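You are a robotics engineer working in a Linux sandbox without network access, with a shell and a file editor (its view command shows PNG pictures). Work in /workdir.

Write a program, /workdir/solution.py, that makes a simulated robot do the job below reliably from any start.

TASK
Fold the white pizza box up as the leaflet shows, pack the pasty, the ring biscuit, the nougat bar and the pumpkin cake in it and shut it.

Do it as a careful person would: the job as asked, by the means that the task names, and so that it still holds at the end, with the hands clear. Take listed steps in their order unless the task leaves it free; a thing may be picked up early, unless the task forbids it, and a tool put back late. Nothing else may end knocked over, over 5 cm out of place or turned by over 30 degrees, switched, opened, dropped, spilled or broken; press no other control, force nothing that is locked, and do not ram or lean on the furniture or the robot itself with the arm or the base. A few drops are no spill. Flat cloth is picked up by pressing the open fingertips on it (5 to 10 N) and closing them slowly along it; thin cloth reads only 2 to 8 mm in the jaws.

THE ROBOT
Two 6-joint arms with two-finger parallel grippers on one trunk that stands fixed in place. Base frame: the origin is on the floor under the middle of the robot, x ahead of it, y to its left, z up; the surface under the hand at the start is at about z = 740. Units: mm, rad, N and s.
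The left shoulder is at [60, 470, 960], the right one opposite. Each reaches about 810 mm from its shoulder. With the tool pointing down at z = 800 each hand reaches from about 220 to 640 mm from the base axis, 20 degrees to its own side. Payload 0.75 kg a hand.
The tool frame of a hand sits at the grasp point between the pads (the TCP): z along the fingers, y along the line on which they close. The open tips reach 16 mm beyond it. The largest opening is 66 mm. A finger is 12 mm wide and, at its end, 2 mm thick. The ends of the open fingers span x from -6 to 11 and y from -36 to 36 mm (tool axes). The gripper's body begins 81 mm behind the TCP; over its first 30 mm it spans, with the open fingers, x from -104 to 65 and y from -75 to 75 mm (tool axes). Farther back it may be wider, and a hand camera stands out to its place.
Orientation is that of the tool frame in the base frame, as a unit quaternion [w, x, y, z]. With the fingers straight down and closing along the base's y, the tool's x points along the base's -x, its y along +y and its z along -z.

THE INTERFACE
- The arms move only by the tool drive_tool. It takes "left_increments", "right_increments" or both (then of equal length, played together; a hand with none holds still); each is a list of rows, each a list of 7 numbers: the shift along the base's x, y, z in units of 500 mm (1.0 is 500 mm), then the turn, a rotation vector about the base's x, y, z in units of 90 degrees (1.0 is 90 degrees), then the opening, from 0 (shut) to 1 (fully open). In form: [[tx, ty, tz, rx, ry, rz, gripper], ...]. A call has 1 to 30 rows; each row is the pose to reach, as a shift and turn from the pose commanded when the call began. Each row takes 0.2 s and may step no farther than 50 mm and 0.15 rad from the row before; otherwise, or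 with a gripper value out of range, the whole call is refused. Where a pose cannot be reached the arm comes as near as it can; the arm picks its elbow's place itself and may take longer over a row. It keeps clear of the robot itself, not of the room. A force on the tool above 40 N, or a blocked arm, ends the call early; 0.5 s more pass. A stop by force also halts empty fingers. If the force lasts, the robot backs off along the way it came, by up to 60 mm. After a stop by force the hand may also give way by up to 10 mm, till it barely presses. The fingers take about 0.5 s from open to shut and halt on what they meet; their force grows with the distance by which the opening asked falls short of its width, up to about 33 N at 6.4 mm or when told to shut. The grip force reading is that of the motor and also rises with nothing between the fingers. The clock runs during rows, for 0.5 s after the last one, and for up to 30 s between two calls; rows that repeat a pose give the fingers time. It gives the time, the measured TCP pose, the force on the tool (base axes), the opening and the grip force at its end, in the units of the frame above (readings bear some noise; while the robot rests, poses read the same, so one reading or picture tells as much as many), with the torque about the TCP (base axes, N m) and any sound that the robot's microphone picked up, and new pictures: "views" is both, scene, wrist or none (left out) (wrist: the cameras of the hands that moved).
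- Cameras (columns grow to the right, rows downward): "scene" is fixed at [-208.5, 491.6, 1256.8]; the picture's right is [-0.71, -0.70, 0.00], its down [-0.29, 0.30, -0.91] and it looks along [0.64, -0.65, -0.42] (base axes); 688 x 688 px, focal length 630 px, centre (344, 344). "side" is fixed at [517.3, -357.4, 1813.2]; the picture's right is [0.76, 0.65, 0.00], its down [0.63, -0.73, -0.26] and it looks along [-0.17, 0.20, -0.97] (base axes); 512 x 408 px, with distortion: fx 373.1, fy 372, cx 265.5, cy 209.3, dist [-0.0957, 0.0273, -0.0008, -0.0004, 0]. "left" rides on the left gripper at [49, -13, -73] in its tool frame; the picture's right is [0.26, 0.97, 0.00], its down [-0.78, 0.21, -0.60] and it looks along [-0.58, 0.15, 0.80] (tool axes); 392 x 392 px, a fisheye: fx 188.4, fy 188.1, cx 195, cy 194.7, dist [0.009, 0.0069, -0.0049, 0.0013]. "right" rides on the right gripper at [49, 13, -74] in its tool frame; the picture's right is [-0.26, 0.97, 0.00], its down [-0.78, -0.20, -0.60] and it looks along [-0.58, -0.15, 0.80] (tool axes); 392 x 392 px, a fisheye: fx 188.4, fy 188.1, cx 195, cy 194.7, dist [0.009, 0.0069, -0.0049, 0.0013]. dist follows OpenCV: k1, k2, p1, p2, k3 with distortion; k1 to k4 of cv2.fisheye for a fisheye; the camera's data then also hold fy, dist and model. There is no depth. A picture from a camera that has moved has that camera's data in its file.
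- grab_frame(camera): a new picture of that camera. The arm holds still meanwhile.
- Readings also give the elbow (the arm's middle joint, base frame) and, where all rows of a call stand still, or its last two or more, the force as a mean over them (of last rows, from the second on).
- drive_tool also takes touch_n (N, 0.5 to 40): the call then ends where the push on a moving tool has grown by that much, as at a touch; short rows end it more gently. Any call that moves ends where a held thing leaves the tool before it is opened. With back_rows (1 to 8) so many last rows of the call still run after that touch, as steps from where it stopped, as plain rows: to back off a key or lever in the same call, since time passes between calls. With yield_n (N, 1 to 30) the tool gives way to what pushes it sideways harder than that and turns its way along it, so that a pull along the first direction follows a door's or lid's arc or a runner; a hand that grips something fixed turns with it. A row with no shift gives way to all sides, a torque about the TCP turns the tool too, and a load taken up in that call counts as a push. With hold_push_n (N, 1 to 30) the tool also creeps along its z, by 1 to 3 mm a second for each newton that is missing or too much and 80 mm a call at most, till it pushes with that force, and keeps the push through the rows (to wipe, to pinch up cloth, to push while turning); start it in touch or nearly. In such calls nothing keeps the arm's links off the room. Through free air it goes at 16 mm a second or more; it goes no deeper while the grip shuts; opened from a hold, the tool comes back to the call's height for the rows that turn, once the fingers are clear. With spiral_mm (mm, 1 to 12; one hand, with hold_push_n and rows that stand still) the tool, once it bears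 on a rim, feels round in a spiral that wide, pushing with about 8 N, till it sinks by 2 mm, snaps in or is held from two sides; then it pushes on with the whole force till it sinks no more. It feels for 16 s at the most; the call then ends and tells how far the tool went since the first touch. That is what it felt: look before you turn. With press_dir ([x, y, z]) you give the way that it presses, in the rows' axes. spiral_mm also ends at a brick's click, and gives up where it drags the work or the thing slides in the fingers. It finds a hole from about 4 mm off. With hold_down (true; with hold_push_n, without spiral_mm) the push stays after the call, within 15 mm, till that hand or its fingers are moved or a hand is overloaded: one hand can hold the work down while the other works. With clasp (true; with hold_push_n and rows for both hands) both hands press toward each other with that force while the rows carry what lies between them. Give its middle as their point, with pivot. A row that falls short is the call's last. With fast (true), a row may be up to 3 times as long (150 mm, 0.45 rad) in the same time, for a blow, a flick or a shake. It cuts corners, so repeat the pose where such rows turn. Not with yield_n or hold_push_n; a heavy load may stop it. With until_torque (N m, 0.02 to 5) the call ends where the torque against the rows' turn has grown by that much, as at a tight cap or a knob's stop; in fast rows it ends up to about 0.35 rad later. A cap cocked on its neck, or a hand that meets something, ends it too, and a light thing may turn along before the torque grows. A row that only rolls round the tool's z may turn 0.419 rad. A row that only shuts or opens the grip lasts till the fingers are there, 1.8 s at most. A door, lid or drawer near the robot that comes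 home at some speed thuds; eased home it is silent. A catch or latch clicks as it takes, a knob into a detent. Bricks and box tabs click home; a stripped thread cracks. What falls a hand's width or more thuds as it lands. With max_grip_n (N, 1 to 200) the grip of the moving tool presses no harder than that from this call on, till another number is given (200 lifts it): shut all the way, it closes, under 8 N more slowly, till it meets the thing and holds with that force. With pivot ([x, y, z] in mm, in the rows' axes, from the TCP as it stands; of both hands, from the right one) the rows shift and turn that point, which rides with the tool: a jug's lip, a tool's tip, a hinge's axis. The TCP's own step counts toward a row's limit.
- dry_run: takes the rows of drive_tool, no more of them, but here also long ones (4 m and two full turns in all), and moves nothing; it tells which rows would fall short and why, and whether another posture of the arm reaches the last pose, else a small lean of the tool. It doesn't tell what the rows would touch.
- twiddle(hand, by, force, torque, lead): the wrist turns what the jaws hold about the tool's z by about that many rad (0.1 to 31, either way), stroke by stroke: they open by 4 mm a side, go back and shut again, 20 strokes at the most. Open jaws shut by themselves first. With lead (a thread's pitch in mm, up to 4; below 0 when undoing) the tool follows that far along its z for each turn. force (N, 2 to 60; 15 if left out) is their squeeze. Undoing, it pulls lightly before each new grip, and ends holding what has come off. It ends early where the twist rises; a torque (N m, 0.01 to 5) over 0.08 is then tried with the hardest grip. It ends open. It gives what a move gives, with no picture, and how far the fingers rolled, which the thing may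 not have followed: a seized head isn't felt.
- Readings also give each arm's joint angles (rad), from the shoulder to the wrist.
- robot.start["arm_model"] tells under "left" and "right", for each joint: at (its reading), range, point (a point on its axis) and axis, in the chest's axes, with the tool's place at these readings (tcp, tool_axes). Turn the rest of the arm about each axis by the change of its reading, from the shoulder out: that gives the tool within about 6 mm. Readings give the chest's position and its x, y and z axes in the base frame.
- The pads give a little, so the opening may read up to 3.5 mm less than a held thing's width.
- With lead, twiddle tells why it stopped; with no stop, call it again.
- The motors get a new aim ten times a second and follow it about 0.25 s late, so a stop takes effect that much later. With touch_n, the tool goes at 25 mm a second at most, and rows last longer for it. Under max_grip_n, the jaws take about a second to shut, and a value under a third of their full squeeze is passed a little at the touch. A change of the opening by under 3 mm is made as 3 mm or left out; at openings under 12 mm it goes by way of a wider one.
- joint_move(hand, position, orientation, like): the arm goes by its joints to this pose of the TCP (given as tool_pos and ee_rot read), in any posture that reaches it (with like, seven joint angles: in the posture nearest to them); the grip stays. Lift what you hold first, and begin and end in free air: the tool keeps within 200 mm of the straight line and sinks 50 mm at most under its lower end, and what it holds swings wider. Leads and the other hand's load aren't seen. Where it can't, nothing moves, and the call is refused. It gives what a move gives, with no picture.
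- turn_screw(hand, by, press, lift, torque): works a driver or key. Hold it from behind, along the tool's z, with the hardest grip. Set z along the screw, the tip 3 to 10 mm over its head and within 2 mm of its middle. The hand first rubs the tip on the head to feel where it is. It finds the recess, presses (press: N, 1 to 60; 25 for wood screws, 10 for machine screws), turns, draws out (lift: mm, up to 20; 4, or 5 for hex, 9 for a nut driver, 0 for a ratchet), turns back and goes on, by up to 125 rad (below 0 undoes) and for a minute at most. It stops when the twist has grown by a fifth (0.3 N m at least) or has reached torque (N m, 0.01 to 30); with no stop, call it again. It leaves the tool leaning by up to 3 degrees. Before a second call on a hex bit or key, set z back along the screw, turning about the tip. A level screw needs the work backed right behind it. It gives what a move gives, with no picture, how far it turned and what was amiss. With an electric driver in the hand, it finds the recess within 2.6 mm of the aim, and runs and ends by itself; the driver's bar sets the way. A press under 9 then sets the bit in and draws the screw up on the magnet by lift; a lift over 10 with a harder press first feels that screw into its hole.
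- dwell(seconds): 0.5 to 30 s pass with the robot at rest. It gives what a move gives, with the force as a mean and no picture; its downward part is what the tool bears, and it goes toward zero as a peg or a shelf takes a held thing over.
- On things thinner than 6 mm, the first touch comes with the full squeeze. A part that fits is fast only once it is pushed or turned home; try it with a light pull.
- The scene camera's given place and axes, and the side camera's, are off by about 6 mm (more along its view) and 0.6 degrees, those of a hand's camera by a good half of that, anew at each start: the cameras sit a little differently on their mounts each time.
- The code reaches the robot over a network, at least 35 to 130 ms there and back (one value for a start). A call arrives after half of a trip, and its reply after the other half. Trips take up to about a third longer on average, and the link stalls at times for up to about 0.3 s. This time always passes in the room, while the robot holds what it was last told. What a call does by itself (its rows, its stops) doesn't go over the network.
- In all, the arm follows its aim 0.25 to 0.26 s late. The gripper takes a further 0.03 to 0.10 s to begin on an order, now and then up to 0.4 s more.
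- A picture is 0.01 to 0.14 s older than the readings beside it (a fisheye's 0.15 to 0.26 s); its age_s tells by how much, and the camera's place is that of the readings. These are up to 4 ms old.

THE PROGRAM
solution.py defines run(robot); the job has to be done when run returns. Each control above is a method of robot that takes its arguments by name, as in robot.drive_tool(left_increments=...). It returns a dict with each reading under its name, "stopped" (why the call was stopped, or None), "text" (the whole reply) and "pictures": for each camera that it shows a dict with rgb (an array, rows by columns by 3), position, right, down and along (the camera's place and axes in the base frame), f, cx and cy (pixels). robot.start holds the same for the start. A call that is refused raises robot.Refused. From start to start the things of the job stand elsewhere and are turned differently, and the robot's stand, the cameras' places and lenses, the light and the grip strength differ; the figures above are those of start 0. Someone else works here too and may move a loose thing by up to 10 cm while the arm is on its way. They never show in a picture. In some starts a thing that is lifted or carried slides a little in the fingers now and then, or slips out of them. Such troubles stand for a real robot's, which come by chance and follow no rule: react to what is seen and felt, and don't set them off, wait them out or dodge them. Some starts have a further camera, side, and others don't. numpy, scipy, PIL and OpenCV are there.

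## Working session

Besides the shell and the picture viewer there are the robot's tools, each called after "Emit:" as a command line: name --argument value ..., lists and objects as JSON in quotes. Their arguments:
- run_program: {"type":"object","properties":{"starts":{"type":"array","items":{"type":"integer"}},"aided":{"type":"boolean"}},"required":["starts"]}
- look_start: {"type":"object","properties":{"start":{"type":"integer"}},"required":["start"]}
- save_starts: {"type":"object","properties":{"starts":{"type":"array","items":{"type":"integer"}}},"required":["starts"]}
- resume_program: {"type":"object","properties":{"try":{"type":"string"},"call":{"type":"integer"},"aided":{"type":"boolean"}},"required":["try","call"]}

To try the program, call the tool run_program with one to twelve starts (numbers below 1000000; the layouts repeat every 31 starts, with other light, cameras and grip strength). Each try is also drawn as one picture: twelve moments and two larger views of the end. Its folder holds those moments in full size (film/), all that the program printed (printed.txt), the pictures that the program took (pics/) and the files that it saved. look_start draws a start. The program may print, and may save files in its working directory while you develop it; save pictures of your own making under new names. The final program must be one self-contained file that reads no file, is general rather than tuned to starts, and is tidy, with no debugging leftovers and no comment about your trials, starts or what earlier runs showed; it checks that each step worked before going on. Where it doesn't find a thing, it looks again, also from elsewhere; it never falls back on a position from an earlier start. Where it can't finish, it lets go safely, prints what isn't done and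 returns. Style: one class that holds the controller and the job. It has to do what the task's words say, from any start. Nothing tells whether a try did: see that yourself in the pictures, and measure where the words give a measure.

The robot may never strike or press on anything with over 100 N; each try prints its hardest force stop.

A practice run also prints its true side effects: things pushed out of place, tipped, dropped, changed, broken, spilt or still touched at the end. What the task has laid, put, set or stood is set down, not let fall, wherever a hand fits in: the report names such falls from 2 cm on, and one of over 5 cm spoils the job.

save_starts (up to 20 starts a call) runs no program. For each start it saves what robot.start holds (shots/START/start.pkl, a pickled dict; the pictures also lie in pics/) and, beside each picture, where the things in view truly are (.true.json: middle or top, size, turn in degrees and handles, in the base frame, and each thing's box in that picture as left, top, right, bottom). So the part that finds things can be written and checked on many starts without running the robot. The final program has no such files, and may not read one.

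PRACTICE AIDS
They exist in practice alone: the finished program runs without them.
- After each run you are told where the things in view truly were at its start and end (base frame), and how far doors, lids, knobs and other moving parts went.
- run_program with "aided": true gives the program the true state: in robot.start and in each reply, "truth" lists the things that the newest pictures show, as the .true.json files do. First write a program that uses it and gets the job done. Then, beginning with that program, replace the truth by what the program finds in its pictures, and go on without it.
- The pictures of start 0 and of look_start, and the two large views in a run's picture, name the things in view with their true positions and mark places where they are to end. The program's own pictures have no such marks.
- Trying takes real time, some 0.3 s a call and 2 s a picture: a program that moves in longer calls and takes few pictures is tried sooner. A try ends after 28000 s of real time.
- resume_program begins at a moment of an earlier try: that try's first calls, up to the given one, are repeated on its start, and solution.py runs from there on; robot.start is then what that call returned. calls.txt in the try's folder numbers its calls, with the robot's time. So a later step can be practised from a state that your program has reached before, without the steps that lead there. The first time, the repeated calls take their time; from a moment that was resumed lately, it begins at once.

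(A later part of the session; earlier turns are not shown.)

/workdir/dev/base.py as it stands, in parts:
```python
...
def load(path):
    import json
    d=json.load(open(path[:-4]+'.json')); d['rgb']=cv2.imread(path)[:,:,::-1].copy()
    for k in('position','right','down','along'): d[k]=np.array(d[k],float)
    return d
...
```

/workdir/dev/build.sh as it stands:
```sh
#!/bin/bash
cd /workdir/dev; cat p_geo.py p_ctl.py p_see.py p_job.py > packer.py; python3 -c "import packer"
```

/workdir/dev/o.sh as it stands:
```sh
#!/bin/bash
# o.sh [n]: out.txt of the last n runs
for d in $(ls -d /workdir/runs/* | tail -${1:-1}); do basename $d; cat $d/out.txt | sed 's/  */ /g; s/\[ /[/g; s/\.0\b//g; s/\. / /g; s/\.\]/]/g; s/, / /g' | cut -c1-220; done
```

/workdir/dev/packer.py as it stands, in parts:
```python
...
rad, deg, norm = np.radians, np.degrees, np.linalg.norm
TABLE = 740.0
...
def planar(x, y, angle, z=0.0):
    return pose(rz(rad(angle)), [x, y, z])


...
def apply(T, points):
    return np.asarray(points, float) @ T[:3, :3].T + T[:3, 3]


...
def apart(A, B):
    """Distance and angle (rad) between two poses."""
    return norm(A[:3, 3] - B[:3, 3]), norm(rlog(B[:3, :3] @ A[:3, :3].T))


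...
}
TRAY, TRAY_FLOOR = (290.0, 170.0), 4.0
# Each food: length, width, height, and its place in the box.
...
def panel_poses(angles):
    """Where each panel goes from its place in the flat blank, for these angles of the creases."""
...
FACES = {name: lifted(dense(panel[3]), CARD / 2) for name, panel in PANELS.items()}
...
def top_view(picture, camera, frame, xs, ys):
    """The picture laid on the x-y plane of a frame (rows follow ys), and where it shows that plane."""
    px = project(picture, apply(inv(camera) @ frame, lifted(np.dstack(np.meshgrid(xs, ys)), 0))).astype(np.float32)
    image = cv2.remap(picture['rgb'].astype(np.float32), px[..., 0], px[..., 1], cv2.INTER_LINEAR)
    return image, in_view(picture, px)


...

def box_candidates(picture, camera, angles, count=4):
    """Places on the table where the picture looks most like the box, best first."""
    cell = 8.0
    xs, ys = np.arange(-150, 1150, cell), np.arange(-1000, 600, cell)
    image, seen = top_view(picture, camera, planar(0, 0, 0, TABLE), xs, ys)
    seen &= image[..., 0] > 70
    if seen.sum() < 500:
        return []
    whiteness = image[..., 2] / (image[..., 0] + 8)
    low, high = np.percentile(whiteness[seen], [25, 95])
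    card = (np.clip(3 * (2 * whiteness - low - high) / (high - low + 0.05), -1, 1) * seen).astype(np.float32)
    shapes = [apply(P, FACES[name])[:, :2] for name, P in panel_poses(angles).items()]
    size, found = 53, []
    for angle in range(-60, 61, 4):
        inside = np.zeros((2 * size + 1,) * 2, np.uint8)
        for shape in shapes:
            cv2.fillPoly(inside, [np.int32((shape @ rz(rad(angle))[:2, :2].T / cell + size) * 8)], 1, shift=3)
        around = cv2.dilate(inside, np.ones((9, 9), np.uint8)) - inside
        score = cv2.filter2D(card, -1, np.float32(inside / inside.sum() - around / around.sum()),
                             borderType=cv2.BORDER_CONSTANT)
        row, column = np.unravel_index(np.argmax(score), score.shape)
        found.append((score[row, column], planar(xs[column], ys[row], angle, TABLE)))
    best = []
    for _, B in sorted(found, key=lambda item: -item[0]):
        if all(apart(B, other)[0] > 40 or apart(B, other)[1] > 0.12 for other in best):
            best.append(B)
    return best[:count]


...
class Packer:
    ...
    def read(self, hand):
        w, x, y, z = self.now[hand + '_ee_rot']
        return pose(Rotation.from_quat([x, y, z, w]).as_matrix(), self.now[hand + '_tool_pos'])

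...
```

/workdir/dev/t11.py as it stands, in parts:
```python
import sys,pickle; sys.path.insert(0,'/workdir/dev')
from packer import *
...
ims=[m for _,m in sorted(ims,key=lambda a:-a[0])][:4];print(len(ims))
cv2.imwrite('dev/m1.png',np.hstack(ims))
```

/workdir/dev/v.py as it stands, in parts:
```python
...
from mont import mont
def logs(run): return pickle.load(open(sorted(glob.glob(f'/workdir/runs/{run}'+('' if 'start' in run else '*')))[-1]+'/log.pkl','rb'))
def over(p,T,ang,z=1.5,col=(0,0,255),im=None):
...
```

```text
truly, parts that move: white pizza box right front ear turns from 90 (shut) to 0 (open) degrees: -0 at the start, -0 to -0 on the way, -0 at the end; white pizza box wall top turns from 90 (shut) to 0 (open) degrees: -0 at the start, -0 to -0 on the way, -0 at the end; white pizza box front wall turns from 90 (shut) to 0 (open) degrees: -0 at the start, -0 to -0 on the way, -0 at the end; white pizza box inner wall turns from 90 (shut) to 0 (open) degrees: 0 at the start, 0 to 0 on the way, 0 at the end; white pizza box right side turns from 90 (shut) to 0 (open) degrees: 0 at the start, 0 to 0 on the way, 0 at the end; white pizza box left front ear turns from 90 (shut) to 0 (open) degrees: -0 at the start, -0 to -0 on the way, -0 at the end; white pizza box left side turns from 90 (shut) to 0 (open) degrees: 0 at the start, 0 to 0 on the way, 0 at the end; white pizza box right back ear turns from 90 (shut) to 0 (open) degrees: 0 at the start, 0 to 0 on the way, 0 at the end

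start 20: the program ran to its end; ended at 147 s after 62 calls; force stops 0; side effects: none; picture: runs/090_start20/film.png
truly, at the start (base frame, mm): white pizza box middle [373.0, -194.0, 741.0], turned 164.0 degrees; pasty middle [360.0, 224.0, 754.0], turned 101.0 degrees; white pizza box inside top [373.0, -195.0, 742.0], turned 164.0 degrees; ring biscuit middle [438.0, 222.0, 753.0], turned 97.0 degrees; nougat bar middle [503.0, 249.0, 753.0], turned 94.0 degrees; pumpkin cake middle [562.0, 246.0, 754.0], turned 99.0 degrees; baking sheet middle [458.0, 237.0, 744.0], turned 97.0 degrees; white pizza box right front ear middle [294.0, -45.0, 741.0], turned to -0.0 degrees (shut 90.0, open 0.0); white pizza box right side middle [261.0, -163.0, 741.0], turned to 0.0 degrees (shut 90.0, open 0.0); white pizza box front wall middle [406.0, -78.0, 741.0], turned to -0.0 degrees (shut 90.0, open 0.0); white pizza box wall top middle [413.0, -50.0, 741.0], turned to -0.0 degrees (shut 90.0, open 0.0); white pizza box inner wall middle [421.0, -24.0, 741.0], turned to -0.0 degrees (shut 90.0, open 0.0); white pizza box right back ear middle [229.0, -279.0, 741.0], turned to 0.0 degrees (shut 90.0, open 0.0); white pizza box left front ear middle [518.0, -108.0, 741.0], turned to -0.0 degrees (shut 90.0, open 0.0); white pizza box back wall middle [341.0, -311.0, 741.0], turned to -0.0 degrees (shut 90.0, open 0.0); white pizza box left side middle [485.0, -225.0, 741.0], turned to 0.0 degrees (shut 90.0, open 0.0)
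truly, at the end (base frame, mm): white pizza box middle [373.0, -194.0, 741.0], turned 164.0 degrees; pasty middle [360.0, 224.0, 754.0], turned 101.0 degrees; white pizza box inside top [373.0, -195.0, 742.0], turned 164.0 degrees; ring biscuit middle [438.0, 222.0, 753.0], turned 97.0 degrees; nougat bar middle [503.0, 249.0, 753.0], turned 94.0 degrees; pumpkin cake middle [562.0, 246.0, 754.0], turned 99.0 degrees; white pizza box back wall middle [341.0, -311.0, 741.0], turned to -0.0 degrees (shut 90.0, open 0.0); white pizza box lid middle [309.0, -423.0, 741.0], turned to 0.0 degrees (shut 90.0, open 0.0); white pizza box right back ear middle [229.0, -279.0, 741.0], turned to 0.0 degrees (shut 90.0, open 0.0); white pizza box right lid wing middle [205.0, -397.0, 741.0], turned to 0.0 degrees (shut 90.0, open 0.0); white pizza box left back ear middle [453.0, -341.0, 741.0], turned to 0.0 degrees (shut 90.0, open 0.0); white pizza box left lid wing middle [412.0, -455.0, 741.0], turned to 0.0 degrees (shut 90.0, open 0.0); baking sheet middle [458.0, 237.0, 744.0], turned 97.0 degrees; white pizza box lid flap middle [279.0, -531.0, 741.0], turned to 0.0 degrees (shut 90.0, open 0.0); white pizza box right side middle [261.0, -163.0, 741.0], turned to 0.0 degrees (shut 90.0, open 0.0); white pizza box left side middle [485.0, -225.0, 741.0], turned to 0.0 degrees (shut 90.0, open 0.0)
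truly, parts that move: white pizza box right front ear turns from 90 (shut) to 0 (open) degrees: -0 at the start, -0 to -0 on the way, -0 at the end; white pizza box right side turns from 90 (shut) to 0 (open) degrees: 0 at the start, 0 to 0 on the way, 0 at the end; white pizza box front wall turns from 90 (shut) to 0 (open) degrees: -0 at the start, -0 to -0 on the way, -0 at the end; white pizza box wall top turns from 90 (shut) to 0 (open) degrees: -0 at the start, -0 to -0 on the way, -0 at the end; white pizza box inner wall turns from 90 (shut) to 0 (open) degrees: -0 at the start, -0 to -0 on the way, -0 at the end; white pizza box right back ear turns from 90 (shut) to 0 (open) degrees: 0 at the start, 0 to 0 on the way, 0 at the end; white pizza box left front ear turns from 90 (shut) to 0 (open) degrees: -0 at the start, -0 to -0 on the way, -0 at the end; white pizza box back wall turns from 90 (shut) to 0 (open) degrees: -0 at the start, -0 to -0 on the way, -0 at the end

start 23: the program ran to its end; ended at 144 s after 63 calls; force stops 0; side effects: none; picture: runs/090_start23/film.png
truly, at the start (base frame, mm): white pizza box middle [460.0, -211.0, 741.0], turned 176.0 degrees; pasty middle [418.0, 89.0, 754.0], turned -174.0 degrees; white pizza box inside top [460.0, -212.0, 742.0], turned 176.0 degrees; ring biscuit middle [427.0, 167.0, 753.0], turned -178.0 degrees; nougat bar middle [406.0, 234.0, 753.0], turned 179.0 degrees; pumpkin cake middle [414.0, 292.0, 754.0], turned -176.0 degrees; white pizza box right front ear middle [352.0, -82.0, 741.0], turned to -0.0 degrees (shut 90.0, open 0.0); baking sheet middle [414.0, 188.0, 744.0], turned -178.0 degrees; white pizza box right side middle [344.0, -204.0, 741.0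], turned to 0.0 degrees (shut 90.0, open 0.0); white pizza box front wall middle [468.0, -90.0, 741.0], turned to -0.0 degrees (shut 90.0, open 0.0); white pizza box wall top middle [470.0, -62.0, 741.0], turned to -0.0 degrees (shut 90.0, open 0.0); white pizza box inner wall middle [471.0, -35.0, 741.0], turned to 0.0 degrees (shut 90.0, open 0.0); white pizza box right back ear middle [336.0, -324.0, 741.0], turned to 0.0 degrees (shut 90.0, open 0.0); white pizza box left front ear middle [584.0, -97.0, 741.0], turned to -0.0 degrees (shut 90.0, open 0.0)
truly, at the end (base frame, mm): white pizza box middle [460.0, -211.0, 741.0], turned 176.0 degrees; pasty middle [418.0, 89.0, 754.0], turned -174.0 degrees; white pizza box inside top [460.0, -212.0, 742.0], turned 176.0 degrees; ring biscuit middle [427.0, 167.0, 753.0], turned -178.0 degrees; nougat bar middle [406.0, 234.0, 753.0], turned 179.0 degrees; pumpkin cake middle [414.0, 292.0, 754.0], turned -176.0 degrees; white pizza box right back ear middle [336.0, -324.0, 741.0], turned to 0.0 degrees (shut 90.0, open 0.0); white pizza box right lid wing middle [337.0, -445.0, 741.0], turned to 0.0 degrees (shut 90.0, open 0.0); white pizza box back wall middle [452.0, -332.0, 741.0], turned to -0.0 degrees (shut 90.0, open 0.0); white pizza box lid middle [445.0, -448.0, 741.0], turned to 0.0 degrees (shut 90.0, open 0.0); white pizza box right side middle [344.0, -204.0, 741.0], turned to 0.0 degrees (shut 90.0, open 0.0); baking sheet middle [414.0, 188.0, 744.0], turned -178.0 degrees; white pizza box lid flap middle [437.0, -560.0, 741.0], turned to 0.0 degrees (shut 90.0, open 0.0); white pizza box left back ear middle [568.0, -339.0, 741.0], turned to 0.0 degrees (shut 90.0, open 0.0); white pizza box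 left lid wing middle [551.0, -459.0, 741.0], turned to 0.0 degrees (shut 90.0, open 0.0); white pizza box right front ear middle [352.0, -82.0, 741.0], turned to -0.0 degrees (shut 90.0, open 0.0)
truly, parts that move: white pizza box right front ear turns from 90 (shut) to 0 (open) degrees: -0 at the start, -0 to -0 on the way, -0 at the end; white pizza box right side turns from 90 (shut) to 0 (open) degrees: 0 at the start, 0 to 0 on the way, 0 at the end; white pizza box front wall turns from 90 (shut) to 0 (open) degrees: -0 at the start, -0 to -0 on the way, -0 at the end; white pizza box wall top turns from 90 (shut) to 0 (open) degrees: -0 at the start, -0 to -0 on the way, -0 at the end; white pizza box inner wall turns from 90 (shut) to 0 (open) degrees: 0 at the start, 0 to 0 on the way, 0 at the end; white pizza box right back ear turns from 90 (shut) to 0 (open) degrees: 0 at the start, 0 to 0 on the way, 0 at the end; white pizza box left front ear turns from 90 (shut) to 0 (open) degrees: -0 at the start, -0 to -0 on the way, -0 at the end; white pizza box back wall turns from 90 (shut) to 0 (open) degrees: -0 at the start, -0 to -0 on the way, -0 at the end

start 24: the program ran to its end; ended at 141 s after 64 calls; force stops 0; side effects: none; picture: runs/090_start24/film.png
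truly, at the start (base frame, mm): white pizza box middle [376.0, -110.0, 741.0], turned 145.0 degrees; pasty middle [524.0, 226.0, 754.0], turned -74.0 degrees; white pizza box inside top [375.0, -111.0, 742.0], turned 145.0 degrees; ring biscuit middle [447.0, 221.0, 753.0], turned -78.0 degrees; nougat bar middle [384.0, 189.0, 753.0], turned -81.0 degrees; pumpkin cake middle [325.0, 186.0, 754.0], turned -76.0 degrees; baking sheet middle [428.0, 204.0, 744.0], turned -78.0 degrees; white pizza box right side middle [280.0, -43.0, 741.0], turned to 0.0 degrees (shut 90.0, open 0.0); white pizza box back wall middle [307.0, -209.0, 741.0], turned to -0.0 degrees (shut 90.0, open 0.0); white pizza box right back ear middle [212.0, -142.0, 741.0], turned to 0.0 degrees (shut 90.0, open 0.0); white pizza box front wall middle [445.0, -11.0, 741.0], turned to -0.0 degrees (shut 90.0, open 0.0); white pizza box left side middle [472.0, -177.0, 741.0], turned to -0.0 degrees (shut 90.0, open 0.0); white pizza box right front ear middle [351.0, 57.0, 741.0], turned to -0.0 degrees (shut 90.0, open 0.0); white pizza box wall top middle [461.0, 12.0, 741.0], turned to -0.0 degrees (shut 90.0, open 0.0); white pizza box left back ear middle [402.0, -275.0, 741.0], turned to 0.0 degrees (shut 90.0, open 0.0); white pizza box inner wall middle [477.0, 35.0, 741.0], turned to -0.0 degrees (shut 90.0, open 0.0)
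truly, at the end (base frame, mm): white pizza box middle [376.0, -110.0, 741.0], turned 145.0 degrees; pasty middle [524.0, 226.0, 754.0], turned -74.0 degrees; white pizza box inside top [375.0, -111.0, 742.0], turned 145.0 degrees; ring biscuit middle [447.0, 221.0, 753.0], turned -78.0 degrees; nougat bar middle [384.0, 189.0, 753.0], turned -81.0 degrees; pumpkin cake middle [325.0, 186.0, 754.0], turned -76.0 degrees; white pizza box left lid wing middle [326.0, -369.0, 741.0], turned to 0.0 degrees (shut 90.0, open 0.0); white pizza box lid middle [240.0, -304.0, 741.0], turned to -0.0 degrees (shut 90.0, open 0.0); white pizza box left back ear middle [402.0, -275.0, 741.0], turned to 0.0 degrees (shut 90.0, open 0.0); white pizza box back wall middle [307.0, -209.0, 741.0], turned to -0.0 degrees (shut 90.0, open 0.0); white pizza box lid flap middle [176.0, -396.0, 741.0], turned to 0.0 degrees (shut 90.0, open 0.0); baking sheet middle [428.0, 204.0, 744.0], turned -78.0 degrees; white pizza box right lid wing middle [150.0, -246.0, 741.0], turned to 0.0 degrees (shut 90.0, open 0.0); white pizza box left side middle [472.0, -177.0, 741.0], turned to -0.0 degrees (shut 90.0, open 0.0); white pizza box right back ear middle [212.0, -142.0, 741.0], turned to 0.0 degrees (shut 90.0, open 0.0); white pizza box right front ear middle [351.0, 57.0, 741.0], turned to -0.0 degrees (shut 90.0, open 0.0)
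truly, parts that move: white pizza box right side turns from 90 (shut) to 0 (open) degrees: 0 at the start, 0 to 0 on the way, 0 at the end; white pizza box back wall turns from 90 (shut) to 0 (open) degrees: -0 at the start, -0 to -0 on the way, -0 at the end; white pizza box right back ear turns from 90 (shut) to 0 (open) degrees: 0 at the start, 0 to 0 on the way, 0 at the end; white pizza box front wall turns from 90 (shut) to 0 (open) degrees: -0 at the start, -0 to -0 on the way, -0 at the end; white pizza box left side turns from 90 (shut) to 0 (open) degrees: -0 at the start, -0 to -0 on the way, -0 at the end; white pizza box right front ear turns from 90 (shut) to 0 (open) degrees: -0 at the start, -0 to -0 on the way, -0 at the end; white pizza box wall top turns from 90 (shut) to 0 (open) degrees: -0 at the start, -0 to -0 on the way, -0 at the end; white pizza box left back ear turns from 90 (shut) to 0 (open) degrees: 0 at the start, 0 to 0 on the way, 0 at the end

start 27: the program ran to its end; ended at 138 s after 61 calls; force stops 0; side effects: none; picture: runs/090_start27/film.png
truly, at the start (base frame, mm): white pizza box middle [398.0, -210.0, 741.0], turned 165.0 degrees; pasty middle [694.0, 153.0, 754.0], turned -101.0 degrees; white pizza box inside top [398.0, -212.0, 742.0], turned 165.0 degrees; ring biscuit middle [623.0, 184.0, 753.0], turned -105.0 degrees; nougat bar middle [553.0, 184.0, 753.0], turned -108.0 degrees; pumpkin cake middle [499.0, 208.0, 754.0], turned -103.0 degrees; white pizza box right side middle [286.0, -180.0, 741.0], turned to 0.0 degrees (shut 90.0, open 0.0); white pizza box right front ear middle [318.0, -62.0, 741.0], turned to -0.0 degrees (shut 90.0, open 0.0); white pizza box front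 wall middle [430.0, -93.0, 741.0], turned to -0.0 degrees (shut 90.0, open 0.0); white pizza box wall top middle [437.0, -66.0, 741.0], turned to -0.0 degrees (shut 90.0, open 0.0); white pizza box right back ear middle [255.0, -296.0, 741.0], turned to 0.0 degrees (shut 90.0, open 0.0); white pizza box inner wall middle [445.0, -39.0, 741.0], turned to -0.0 degrees (shut 90.0, open 0.0); baking sheet middle [599.0, 178.0, 744.0], turned -105.0 degrees; white pizza box back wall middle [367.0, -327.0, 741.0], turned to -0.0 degrees (shut 90.0, open 0.0); white pizza box left side middle [511.0, -241.0, 741.0], turned to 0.0 degrees (shut 90.0, open 0.0); white pizza box left front ear middle [543.0, -123.0, 741.0], turned to -0.0 degrees (shut 90.0, open 0.0)
truly, at the end (base frame, mm): white pizza box middle [398.0, -210.0, 741.0], turned 165.0 degrees; pasty middle [694.0, 153.0, 754.0], turned -101.0 degrees; white pizza box inside top [398.0, -212.0, 742.0], turned 165.0 degrees; ring biscuit middle [623.0, 184.0, 753.0], turned -105.0 degrees; nougat bar middle [553.0, 184.0, 753.0], turned -108.0 degrees; pumpkin cake middle [499.0, 208.0, 754.0], turned -103.0 degrees; white pizza box back wall middle [367.0, -327.0, 741.0], turned to -0.0 degrees (shut 90.0, open 0.0); white pizza box lid middle [336.0, -439.0, 741.0], turned to 0.0 degrees (shut 90.0, open 0.0); white pizza box right back ear middle [255.0, -296.0, 741.0], turned to 0.0 degrees (shut 90.0, open 0.0); white pizza box right lid wing middle [232.0, -415.0, 741.0], turned to 0.0 degrees (shut 90.0, open 0.0); white pizza box left back ear middle [479.0, -357.0, 741.0], turned to 0.0 degrees (shut 90.0, open 0.0); white pizza box left lid wing middle [439.0, -471.0, 741.0], turned to 0.0 degrees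 (shut 90.0, open 0.0); white pizza box right side middle [286.0, -180.0, 741.0], turned to 0.0 degrees (shut 90.0, open 0.0); white pizza box lid flap middle [307.0, -548.0, 741.0], turned to 0.0 degrees (shut 90.0, open 0.0); white pizza box left side middle [511.0, -241.0, 741.0], turned to 0.0 degrees (shut 90.0, open 0.0); white pizza box front wall middle [430.0, -93.0, 741.0], turned to -0.0 degrees (shut 90.0, open 0.0)
truly, parts that move: white pizza box right side turns from 90 (shut) to 0 (open) degrees: 0 at the start, 0 to 0 on the way, 0 at the end; white pizza box right front ear turns from 90 (shut) to 0 (open) degrees: -0 at the start, -0 to -0 on the way, -0 at the end; white pizza box front wall turns from 90 (shut) to 0 (open) degrees: -0 at the start, -0 to -0 on the way, -0 at the end; white pizza box wall top turns from 90 (shut) to 0 (open) degrees: -0 at the start, -0 to -0 on the way, -0 at the end; white pizza box right back ear turns from 90 (shut) to 0 (open) degrees: 0 at the start, 0 to 0 on the way, 0 at the end; white pizza box inner wall turns from 90 (shut) to 0 (open) degrees: -0 at the start, -0 to -0 on the way, -0 at the end; white pizza box back wall turns from 90 (shut) to 0 (open) degrees: -0 at the start, -0 to -0 on the way, -0 at the end; white pizza box left side turns from 90 (shut) to 0 (open) degrees: 0 at the start, 0 to 0 on the way, 0 at the end

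start 29: the program ran to its end; ended at 156 s after 64 calls; force stops 0; side effects: none; picture: runs/090_start29/film.png
truly, at the start (base frame, mm): white pizza box middle [461.0, -162.0, 741.0], turned -160.0 degrees; pasty middle [575.0, 190.0, 754.0], turned 125.0 degrees; white pizza box inside top [461.0, -164.0, 742.0], turned -160.0 degrees; ring biscuit middle [647.0, 220.0, 753.0], turned 121.0 degrees; nougat bar middle [696.0, 270.0, 753.0], turned 118.0 degrees; pumpkin cake middle [751.0, 292.0, 754.0], turned 123.0 degrees; white pizza box right side middle [351.0, -202.0, 741.0], turned to 0.0 degrees (shut 90.0, open 0.0); white pizza box front wall middle [420.0, -48.0, 741.0], turned to -0.0 degrees (shut 90.0, open 0.0); white pizza box right front ear middle [310.0, -87.0, 741.0], turned to -0.0 degrees (shut 90.0, open 0.0); white pizza box wall top middle [411.0, -22.0, 741.0], turned to -0.0 degrees (shut 90.0, open 0.0); white pizza box inner wall middle [401.0, 4.0, 741.0], turned to 0.0 degrees (shut 90.0, open 0.0); white pizza box left side middle [571.0, -123.0, 741.0], turned to 0.0 degrees (shut 90.0, open 0.0); white pizza box back wall middle [501.0, -276.0, 741.0], turned to -0.0 degrees (shut 90.0, open 0.0); white pizza box left front ear middle [529.0, -9.0, 741.0], turned to -0.0 degrees (shut 90.0, open 0.0); white pizza box right back ear middle [391.0, -315.0, 741.0], turned to 0.0 degrees (shut 90.0, open 0.0); white pizza box left back ear middle [611.0, -237.0, 741.0], turned to 0.0 degrees (shut 90.0, open 0.0)
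truly, at the end (base frame, mm): white pizza box middle [461.0, -162.0, 741.0], turned -160.0 degrees; pasty middle [575.0, 190.0, 754.0], turned 125.0 degrees; white pizza box inside top [461.0, -164.0, 742.0], turned -160.0 degrees; ring biscuit middle [647.0, 220.0, 753.0], turned 121.0 degrees; nougat bar middle [696.0, 270.0, 753.0], turned 118.0 degrees; pumpkin cake middle [751.0, 292.0, 754.0], turned 123.0 degrees; white pizza box right back ear middle [391.0, -315.0, 741.0], turned to 0.0 degrees (shut 90.0, open 0.0); white pizza box right lid wing middle [440.0, -426.0, 741.0], turned to 0.0 degrees (shut 90.0, open 0.0); white pizza box right side middle [351.0, -202.0, 741.0], turned to 0.0 degrees (shut 90.0, open 0.0); white pizza box back wall middle [501.0, -276.0, 741.0], turned to -0.0 degrees (shut 90.0, open 0.0); white pizza box lid middle [540.0, -386.0, 741.0], turned to 0.0 degrees (shut 90.0, open 0.0); white pizza box right front ear middle [310.0, -87.0, 741.0], turned to -0.0 degrees (shut 90.0, open 0.0); white pizza box lid flap middle [578.0, -492.0, 741.0], turned to 0.0 degrees (shut 90.0, open 0.0); white pizza box left back ear middle [611.0, -237.0, 741.0], turned to 0.0 degrees (shut 90.0, open 0.0); white pizza box left lid wing middle [643.0, -354.0, 741.0], turned to 0.0 degrees (shut 90.0, open 0.0); white pizza box front wall middle [420.0, -48.0, 741.0], turned to -0.0 degrees (shut 90.0, open 0.0)
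truly, parts that move: white pizza box right side turns from 90 (shut) to 0 (open) degrees: 0 at the start, 0 to 0 on the way, 0 at the end; white pizza box front wall turns from 90 (shut) to 0 (open) degrees: -0 at the start, -0 to -0 on the way, -0 at the end; white pizza box right front ear turns from 90 (shut) to 0 (open) degrees: -0 at the start, -0 to -0 on the way, -0 at the end; white pizza box wall top turns from 90 (shut) to 0 (open) degrees: -0 at the start, -0 to -0 on the way, -0 at the end; white pizza box inner wall turns from 90 (shut) to 0 (open) degrees: 0 at the start, 0 to 0 on the way, 0 at the end; white pizza box left side turns from 90 (shut) to 0 (open) degrees: 0 at the start, 0 to 0 on the way, 0 at the end; white pizza box back wall turns from 90 (shut) to 0 (open) degrees: -0 at the start, -0 to -0 on the way, -0 at the end; white pizza box left front ear turns from 90 (shut) to 0 (open) degrees: -0 at the start, -0 to -0 on the way, -0 at the end

start 30: the program ran to its end; ended at 146 s after 64 calls; force stops 0; side effects: none; picture: runs/090_start30/film.png
truly, at the start (base frame, mm): white pizza box middle [329.0, -325.0, 741.0], turned 156.0 degrees; pasty middle [337.0, 61.0, 754.0], turned 99.0 degrees; white pizza box inside top [329.0, -326.0, 742.0], turned 156.0 degrees; ring biscuit middle [415.0, 55.0, 753.0], turned 95.0 degrees; nougat bar middle [481.0, 79.0, 753.0], turned 92.0 degrees; pumpkin cake middle [540.0, 74.0, 754.0], turned 97.0 degrees; box leaflet middle [654.0, -363.0, 873.0], turned -102.0 degrees; baking sheet middle [436.0, 69.0, 744.0], turned 95.0 degrees; white pizza box left side middle [436.0, -372.0, 741.0], turned to 0.0 degrees (shut 90.0, open 0.0); white pizza box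 left front ear middle [485.0, -260.0, 741.0], turned to -0.0 degrees (shut 90.0, open 0.0); white pizza box left back ear middle [387.0, -482.0, 741.0], turned to 0.0 degrees (shut 90.0, open 0.0); white pizza box front wall middle [378.0, -214.0, 741.0], turned to -0.0 degrees (shut 90.0, open 0.0); white pizza box back wall middle [280.0, -435.0, 741.0], turned to -0.0 degrees (shut 90.0, open 0.0); white pizza box inner wall middle [401.0, -163.0, 741.0], turned to -0.0 degrees (shut 90.0, open 0.0); white pizza box wall top middle [390.0, -188.0, 741.0], turned to -0.0 degrees (shut 90.0, open 0.0); white pizza box right front ear middle [272.0, -166.0, 741.0], turned to -0.0 degrees (shut 90.0, open 0.0)
truly, at the end (base frame, mm): white pizza box middle [329.0, -325.0, 741.0], turned 156.0 degrees; pasty middle [337.0, 61.0, 754.0], turned 99.0 degrees; white pizza box inside top [329.0, -326.0, 742.0], turned 156.0 degrees; ring biscuit middle [415.0, 55.0, 753.0], turned 95.0 degrees; nougat bar middle [481.0, 79.0, 753.0], turned 92.0 degrees; pumpkin cake middle [540.0, 74.0, 754.0], turned 97.0 degrees; white pizza box back wall middle [280.0, -435.0, 741.0], turned to -0.0 degrees (shut 90.0, open 0.0); white pizza box left side middle [436.0, -372.0, 741.0], turned to 0.0 degrees (shut 90.0, open 0.0); white pizza box right side middle [223.0, -277.0, 741.0], turned to 0.0 degrees (shut 90.0, open 0.0); white pizza box front wall middle [378.0, -214.0, 741.0], turned to -0.0 degrees (shut 90.0, open 0.0); white pizza box left back ear middle [387.0, -482.0, 741.0], turned to 0.0 degrees (shut 90.0, open 0.0); white pizza box right back ear middle [174.0, -388.0, 741.0], turned to 0.0 degrees (shut 90.0, open 0.0); white pizza box wall top middle [390.0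, -188.0, 741.0], turned to -0.0 degrees (shut 90.0, open 0.0); white pizza box left front ear middle [485.0, -260.0, 741.0], turned to -0.0 degrees (shut 90.0, open 0.0); white pizza box right front ear middle [272.0, -166.0, 741.0], turned to -0.0 degrees (shut 90.0, open 0.0); white pizza box inner wall middle [401.0, -163.0, 741.0], turned to -0.0 degrees (shut 90.0, open 0.0)
truly, parts that move: white pizza box left side turns from 90 (shut) to 0 (open) degrees: 0 at the start, 0 to 0 on the way, 0 at the end; white pizza box left front ear turns from 90 (shut) to 0 (open) degrees: -0 at the start, -0 to -0 on the way, -0 at the end; white pizza box left back ear turns from 90 (shut) to 0 (open) degrees: 0 at the start, 0 to 0 on the way, 0 at the end; white pizza box front wall turns from 90 (shut) to 0 (open) degrees: -0 at the start, -0 to -0 on the way, -0 at the end; white pizza box back wall turns from 90 (shut) to 0 (open) degrees: -0 at the start, -0 to -0 on the way, -0 at the end; white pizza box inner wall turns from 90 (shut) to 0 (open) degrees: -0 at the start, -0 to -0 on the way, -0 at the end; white pizza box wall top turns from 90 (shut) to 0 (open) degrees: -0 at the start, -0 to -0 on the way, -0 at the end; white pizza box right front ear turns from 90 (shut) to 0 (open) degrees: -0 at the start, -0 to -0 on the way, -0 at the end
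```

```bash
cd /workdir; dev/o.sh 12 | cut -c1-220
```

```text
090_start0
MARK calibrated 48 t 119.8
[336.8 -264.2] -4.5 true [334 -265.7] -4.7
MARK seen 63 t 144.7
090_start11
MARK calibrated 48 t 116.3
[343.9 -315.8] 18.7 true [346.1 -313 ] 19.2
MARK seen 65 t 154.4
090_start13
MARK calibrated 47 t 111.4
[499.8 -225.3] 17.5 true [500.3 -230.8] 16.7
pumpkin cake too far
MARK seen 62 t 148.1
090_start17
MARK calibrated 48 t 120.4
[353.2 -246.5] -6.1 true [353.4 -249 ] -6.9
MARK seen 63 t 145.4
090_start20
MARK calibrated 47 t 116.2
[384.3 -194.3] -15.6 true [373 -194.2] -15.5
MARK seen 62 t 146.7
090_start23
MARK calibrated 47 t 113.8
[460.2 -204.5] -2.4 true [460.1 -210.8] -3.7
MARK seen 63 t 143.6
090_start24
MARK calibrated 49 t 117
[372.7 -106.2] -34.5 true [376.1 -109.6] -35
MARK seen 64 t 141
090_start27
MARK calibrated 48 t 115
[397.2 -209.1] -15.1 true [398.2 -209.9] -15.1
pasty too far
MARK seen 61 t 138.4
090_start29
MARK calibrated 48 t 115.5
[457.8 -166.9] 18.9 true [461 -162.3] 19.6
pumpkin cake too far
MARK seen 64 t 155.7
090_start3
MARK calibrated 48 t 114.5
[460.1 -305.9] 20 true [464.5 -302.7] 20.3
MARK seen 64 t 153.4
090_start30
MARK calibrated 48 t 115.4
[332 -325.2] -23.9 true [329.4 -324.7] -23.8
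MARK seen 64 t 146.2
090_start7
MARK calibrated 48 t 116.9
[339.7 -182.9] -12.6 true [332.3 -183.2] -12.9
pumpkin cake too far
MARK seen 63 t 147.9
```

```bash
cd /workdir
cat > dev/t12.py <<'E'
import sys,pickle,glob; sys.path.insert(0,'/workdir/dev')
from packer import *
xs,ys=np.arange(60,860,4.),np.arange(450,-750,-4.)
rows=[]
for d in sorted(glob.glob('runs/090_*')):
    L=pickle.load(open(d+'/log.pkl','rb'));ims=[];G=np.dstack(np.meshgrid(xs,ys))
    for e in L[:23]:
        im,ok=top_view(e['p'],e['cam'],planar(0,0,0,TABLE),xs,ys)
        ok&=norm(G-e['cam'][:2,3],axis=2)<1.7*(e['cam'][2,3]-TABLE)
        im[~ok]=np.nan;ims.append(im)
    m=np.nan_to_num(np.nanmedian(ims,0));m=np.ascontiguousarray(np.uint8(m)[...,::-1]);cv2.putText(m,d[14:],(5,20),0,.6,(255,255,0),2);rows.append(m)
cv2.imwrite('dev/m1.png',cv2.resize(np.vstack([np.hstack(rows[:6]),np.hstack(rows[6:])]),None,fx=1.5,fy=1.5))
E
python3 -W ignore dev/t12.py
```

```text
(no output)
```

View /workdir/dev/m1.png

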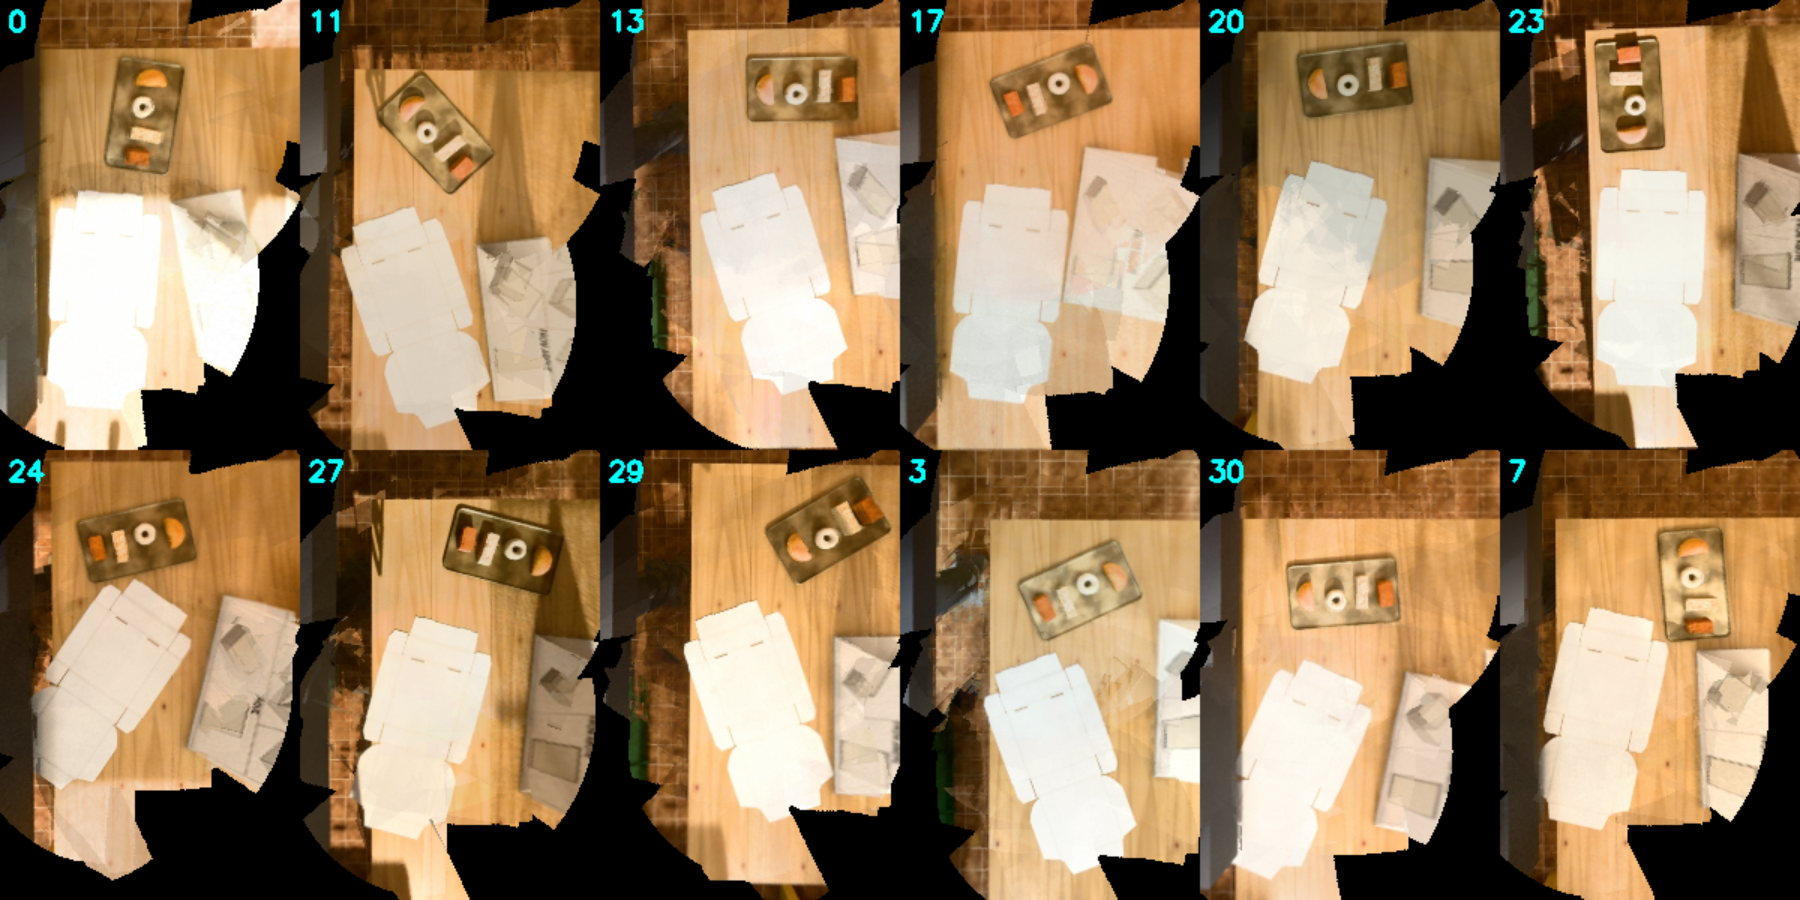

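```bash
cd /workdir; cat > dev/t13.py <<'E'
import sys,pickle,glob; sys.path.insert(0,'/workdir/dev')
from packer import *
rows=[]
for s in(0,23,27,29):
    L=pickle.load(open(f'runs/090_start{s}/log.pkl','rb'));ims=[e['p']['rgb'][:330,:,::-1] for e in L[-5:]];rows.append(np.hstack(ims))
cv2.imwrite('dev/m1.png',np.vstack(rows))
E
python3 -W ignore dev/t13.py
```

```text
(no output)
```

View /workdir/dev/m1.png

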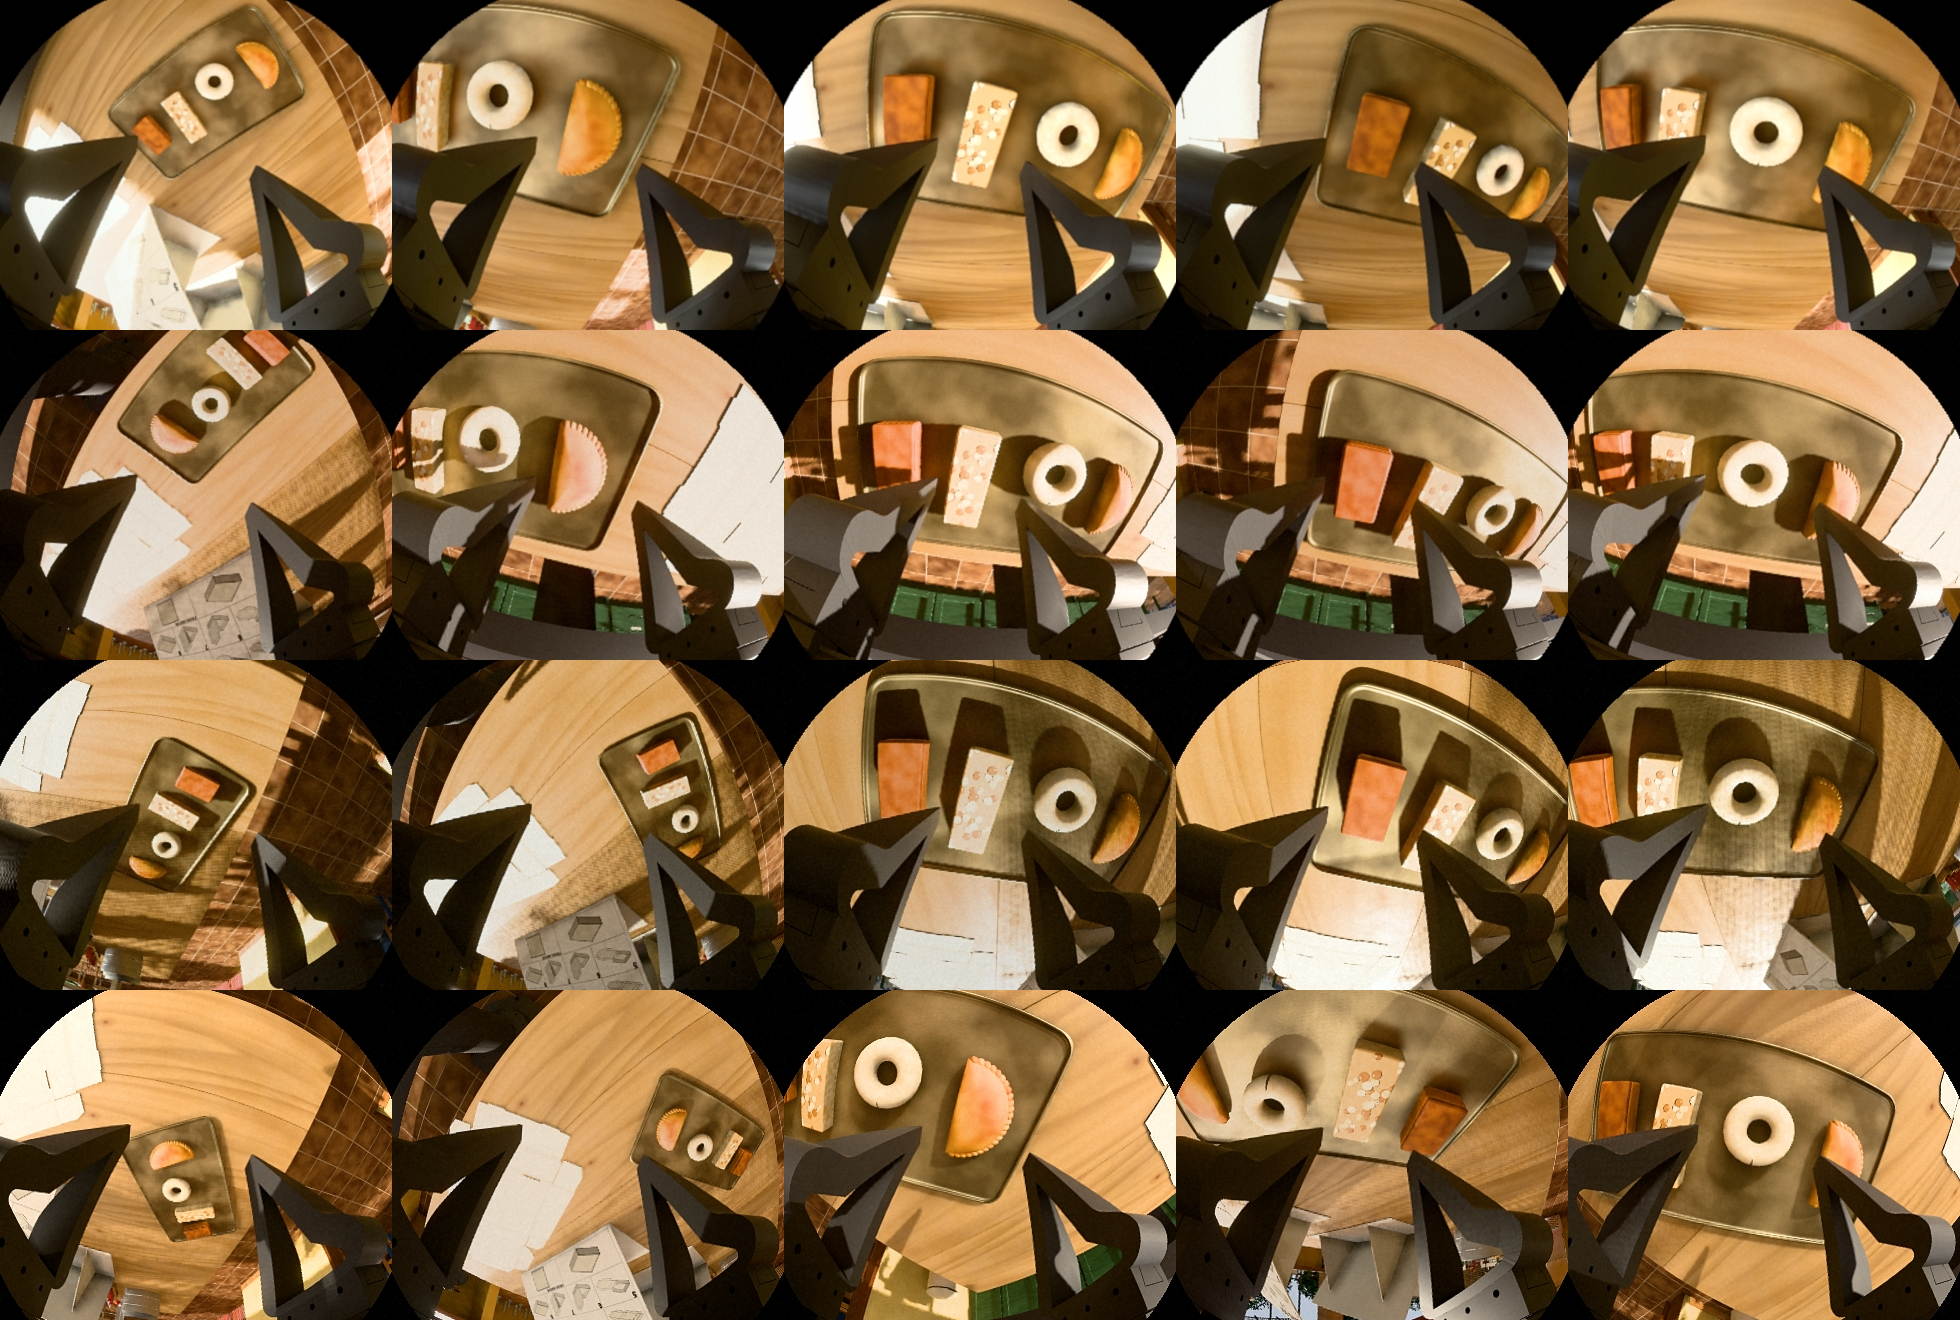

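```bash
cd /workdir; python3 - <<'E'
s=open('dev/p_geo.py').read()
a=s.index("def box_candidates(")
s=s[:a]+'''def grid(x_range, y_range, cell):
    return np.arange(*x_range, cell), np.arange(*y_range, cell)


def stacked_views(views, height, xs, ys):
    """Top views of a level plane from several pictures; not a number where a picture shows it badly."""
    images = []
    for picture, camera in views:
        image, seen = top_view(picture, camera, planar(0, 0, 0, height), xs, ys)
        seen &= np.hypot(*np.meshgrid(xs - camera[0, 3], ys - camera[1, 3])) < 1.7 * (camera[2, 3] - height)
        images.append(np.where(seen[..., None], image, np.nan))
    return np.array(images)


def quantile(stack, share):
    """A quantile along the first axis, leaving out what is not a number."""
    index = np.int32((np.isfinite(stack).sum(0) - 1).clip(0) * share + 0.5)
    return np.take_along_axis(np.sort(stack, 0), index[None], 0)[0]


def whiteness(image):
    return image[..., 2] / (image[..., 0] + 8)


def drawn(shapes, xs, ys):
    """A mask of polygons on a grid."""
    mask = np.zeros((len(ys), len(xs)), np.uint8)
    for shape in shapes:
        cv2.fillPoly(mask, [np.int32((shape[:, :2] - [xs[0], ys[0]]) / (xs[1] - xs[0]) * 8)], 1, shift=3)
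    return mask


def matches(image, xs, ys, shapes, band, angles):
    """For each angle, the place where an image is highest on the shapes and lowest round them; best first."""
    cell = xs[1] - xs[0]
    half = int((max(norm(shape[:, :2], axis=1).max() for shape in shapes) + band) / cell) + 1
    span, found = np.arange(-half, half + 1) * cell, []
    for angle in angles:
        inside = drawn([apply(planar(0, 0, angle), shape) for shape in shapes], span, span)
        around = cv2.dilate(inside, cv2.getStructuringElement(cv2.MORPH_ELLIPSE, (2 * int(band / cell) + 1,) * 2)) - inside
        score = cv2.filter2D(np.float32(np.nan_to_num(image)), -1, np.float32(inside / inside.sum() - around / around.sum()),
                             borderType=cv2.BORDER_CONSTANT)
        row, column = np.unravel_index(np.argmax(score), score.shape)
        found.append((score[row, column], planar(xs[column], ys[row], angle, TABLE)))
    return sorted(found, key=lambda item: -item[0])


def rectangle(length, width):
    return np.array([[1, 1, 0], [-1, 1, 0], [-1, -1, 0], [1, -1, 0]]) * [length / 2, width / 2, 0]


def box_shapes(angles):
    return [apply(P, FACES[name]) for name, P in panel_poses(angles).items()]


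def box_candidates(picture, camera, angles, count):
    """Places on the table where the picture looks most like the box, best first."""
    xs, ys = grid((-150, 1150), (-1000, 600), 8.0)
    image, seen = top_view(picture, camera, planar(0, 0, 0, TABLE), xs, ys)
    seen &= image[..., 0] > 70
    if seen.sum() < 500:
        return []
    low, high = np.percentile(whiteness(image)[seen], [25, 95])
    card = np.clip(3 * (2 * whiteness(image) - low - high) / (high - low + 0.05), -1, 1) * seen
    best = []
    for _, B in matches(card, xs, ys, box_shapes(angles), 36, range(-60, 61, 4)):
        if all(apart(B, other)[0] > 40 or apart(B, other)[1] > 0.12 for other in best):
            best.append(B)
    return best[:count]


def find_tray(views):
    """The middle of the dark tray, x along it, or None."""
    xs, ys = grid((100, 950), (-250, 500), 3.0)
    dark = -np.log(quantile(stacked_views(views, TABLE + 5, xs, ys)[..., 0], 0.5) + 10)
    dark -= np.nanmedian(dark)
    score, tray = matches(np.clip(dark, -0.2, 0.35), xs, ys, [rectangle(*TRAY)], 15, range(0, 180, 2))[0]
    return (tray, score) if score > 0.1 else None


def survey(views, box):
    """The x of the table's near edge, and the middle of the ground that the leaflet takes up (or None)."""
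    xs, ys = grid((60, 1200), (-750, 350), 4.0)
    stack = stacked_views(views, TABLE, xs, ys)
    light = np.log(quantile(stack[..., 0], 0.5) + 10)[(ys > -450) & (ys < 200)]
    rise = np.nan_to_num(light[:, 6:] - light[:, :-6]).clip(-0.4, 0.4).mean(0)
    edge = xs[3 + np.argmax(np.where(xs[3:-3] < box[0, 3] - 90, rise, -1))]
    white = quantile(whiteness(stack), 0.2)
    blank = drawn([apply(box, shape) for shape in box_shapes({})], xs, ys)
    beside = cv2.dilate(blank, np.ones((7, 7), np.uint8)) > 0
    high, low = np.nanmedian(white[blank > 0]), np.nanmedian(white[~beside & (xs > edge) & (xs < edge + 400)])
    paper = np.clip(3 * (2 * white - low - high) / (high - low), -1, 1)
    paper[beside | (xs < box[0, 3])] = -1
    score, leaflet = matches(paper, xs, ys, [rectangle(*LEAFLET)], 24, range(-30, 31, 2))[0]
    return edge, leaflet if score > 0.4 else None, score
'''
s=s.replace("TRAY, TRAY_FLOOR = (290.0, 170.0), 4.0","TRAY, TRAY_FLOOR, LEAFLET = (290.0, 170.0), 4.0, (360.0, 420.0)")
open('dev/p_geo.py','w').write(s)
E
dev/build.sh
cat > dev/t12.py <<'E'
import sys,pickle,glob,time; sys.path.insert(0,'/workdir/dev')
from packer import *
xs,ys=np.arange(60,860,4.),np.arange(450,-750,-4.)
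rows=[];out={}
for d in sorted(glob.glob('runs/090_*')):
    L=pickle.load(open(d+'/log.pkl','rb'));V=[(e['p'],e['cam']) for e in L[:20]];t=time.time()
    edge,leaf,sc=survey(V,L[0]['box']);tray,st=find_tray(V);out[int(d[14:])]=(L[0]['box'],edge,leaf,tray)
    print(d[14:],edge,round(sc,2),round(st,2),round(time.time()-t,1))
    m=np.ascontiguousarray(np.uint8(np.nan_to_num(quantile(stacked_views(V,TABLE,xs,ys),.5)))[...,::-1]);cv2.putText(m,d[14:],(5,20),0,.6,(255,255,0),2)
    P=lambda p:np.int32(np.c_[(p[:,0]-60)/4,(450-p[:,1])/4])
    cv2.polylines(m,[P(apply(tray,rectangle(*TRAY)))]+([P(apply(leaf,rectangle(*LEAFLET)))] if leaf is not None else [])+[P(np.array([[edge,400],[edge,-700]]))],True,(255,0,0));rows.append(m)
pickle.dump(out,open('dev/maps.pkl','wb'))
cv2.imwrite('dev/m1.png',np.vstack([np.hstack(rows[:6]),np.hstack(rows[6:])]))
E
python3 dev/t12.py
```

```text
0 180.0 0.77 0.18 1.0
11 192.0 1.03 0.2 0.8
13 304.0 0.98 0.2 0.8
17 152.0 1.05 0.19 0.8
20 204.0 0.72 0.24 0.8
23 300.0 0.5 0.26 0.9
24 156.0 0.94 0.19 0.8
27 240.0 0.29 0.29 0.8
29 292.0 0.94 0.21 0.8
3 292.0 0.75 0.17 0.8
30 168.0 0.71 0.17 0.8
7 196.0 0.79 0.19 0.8
```

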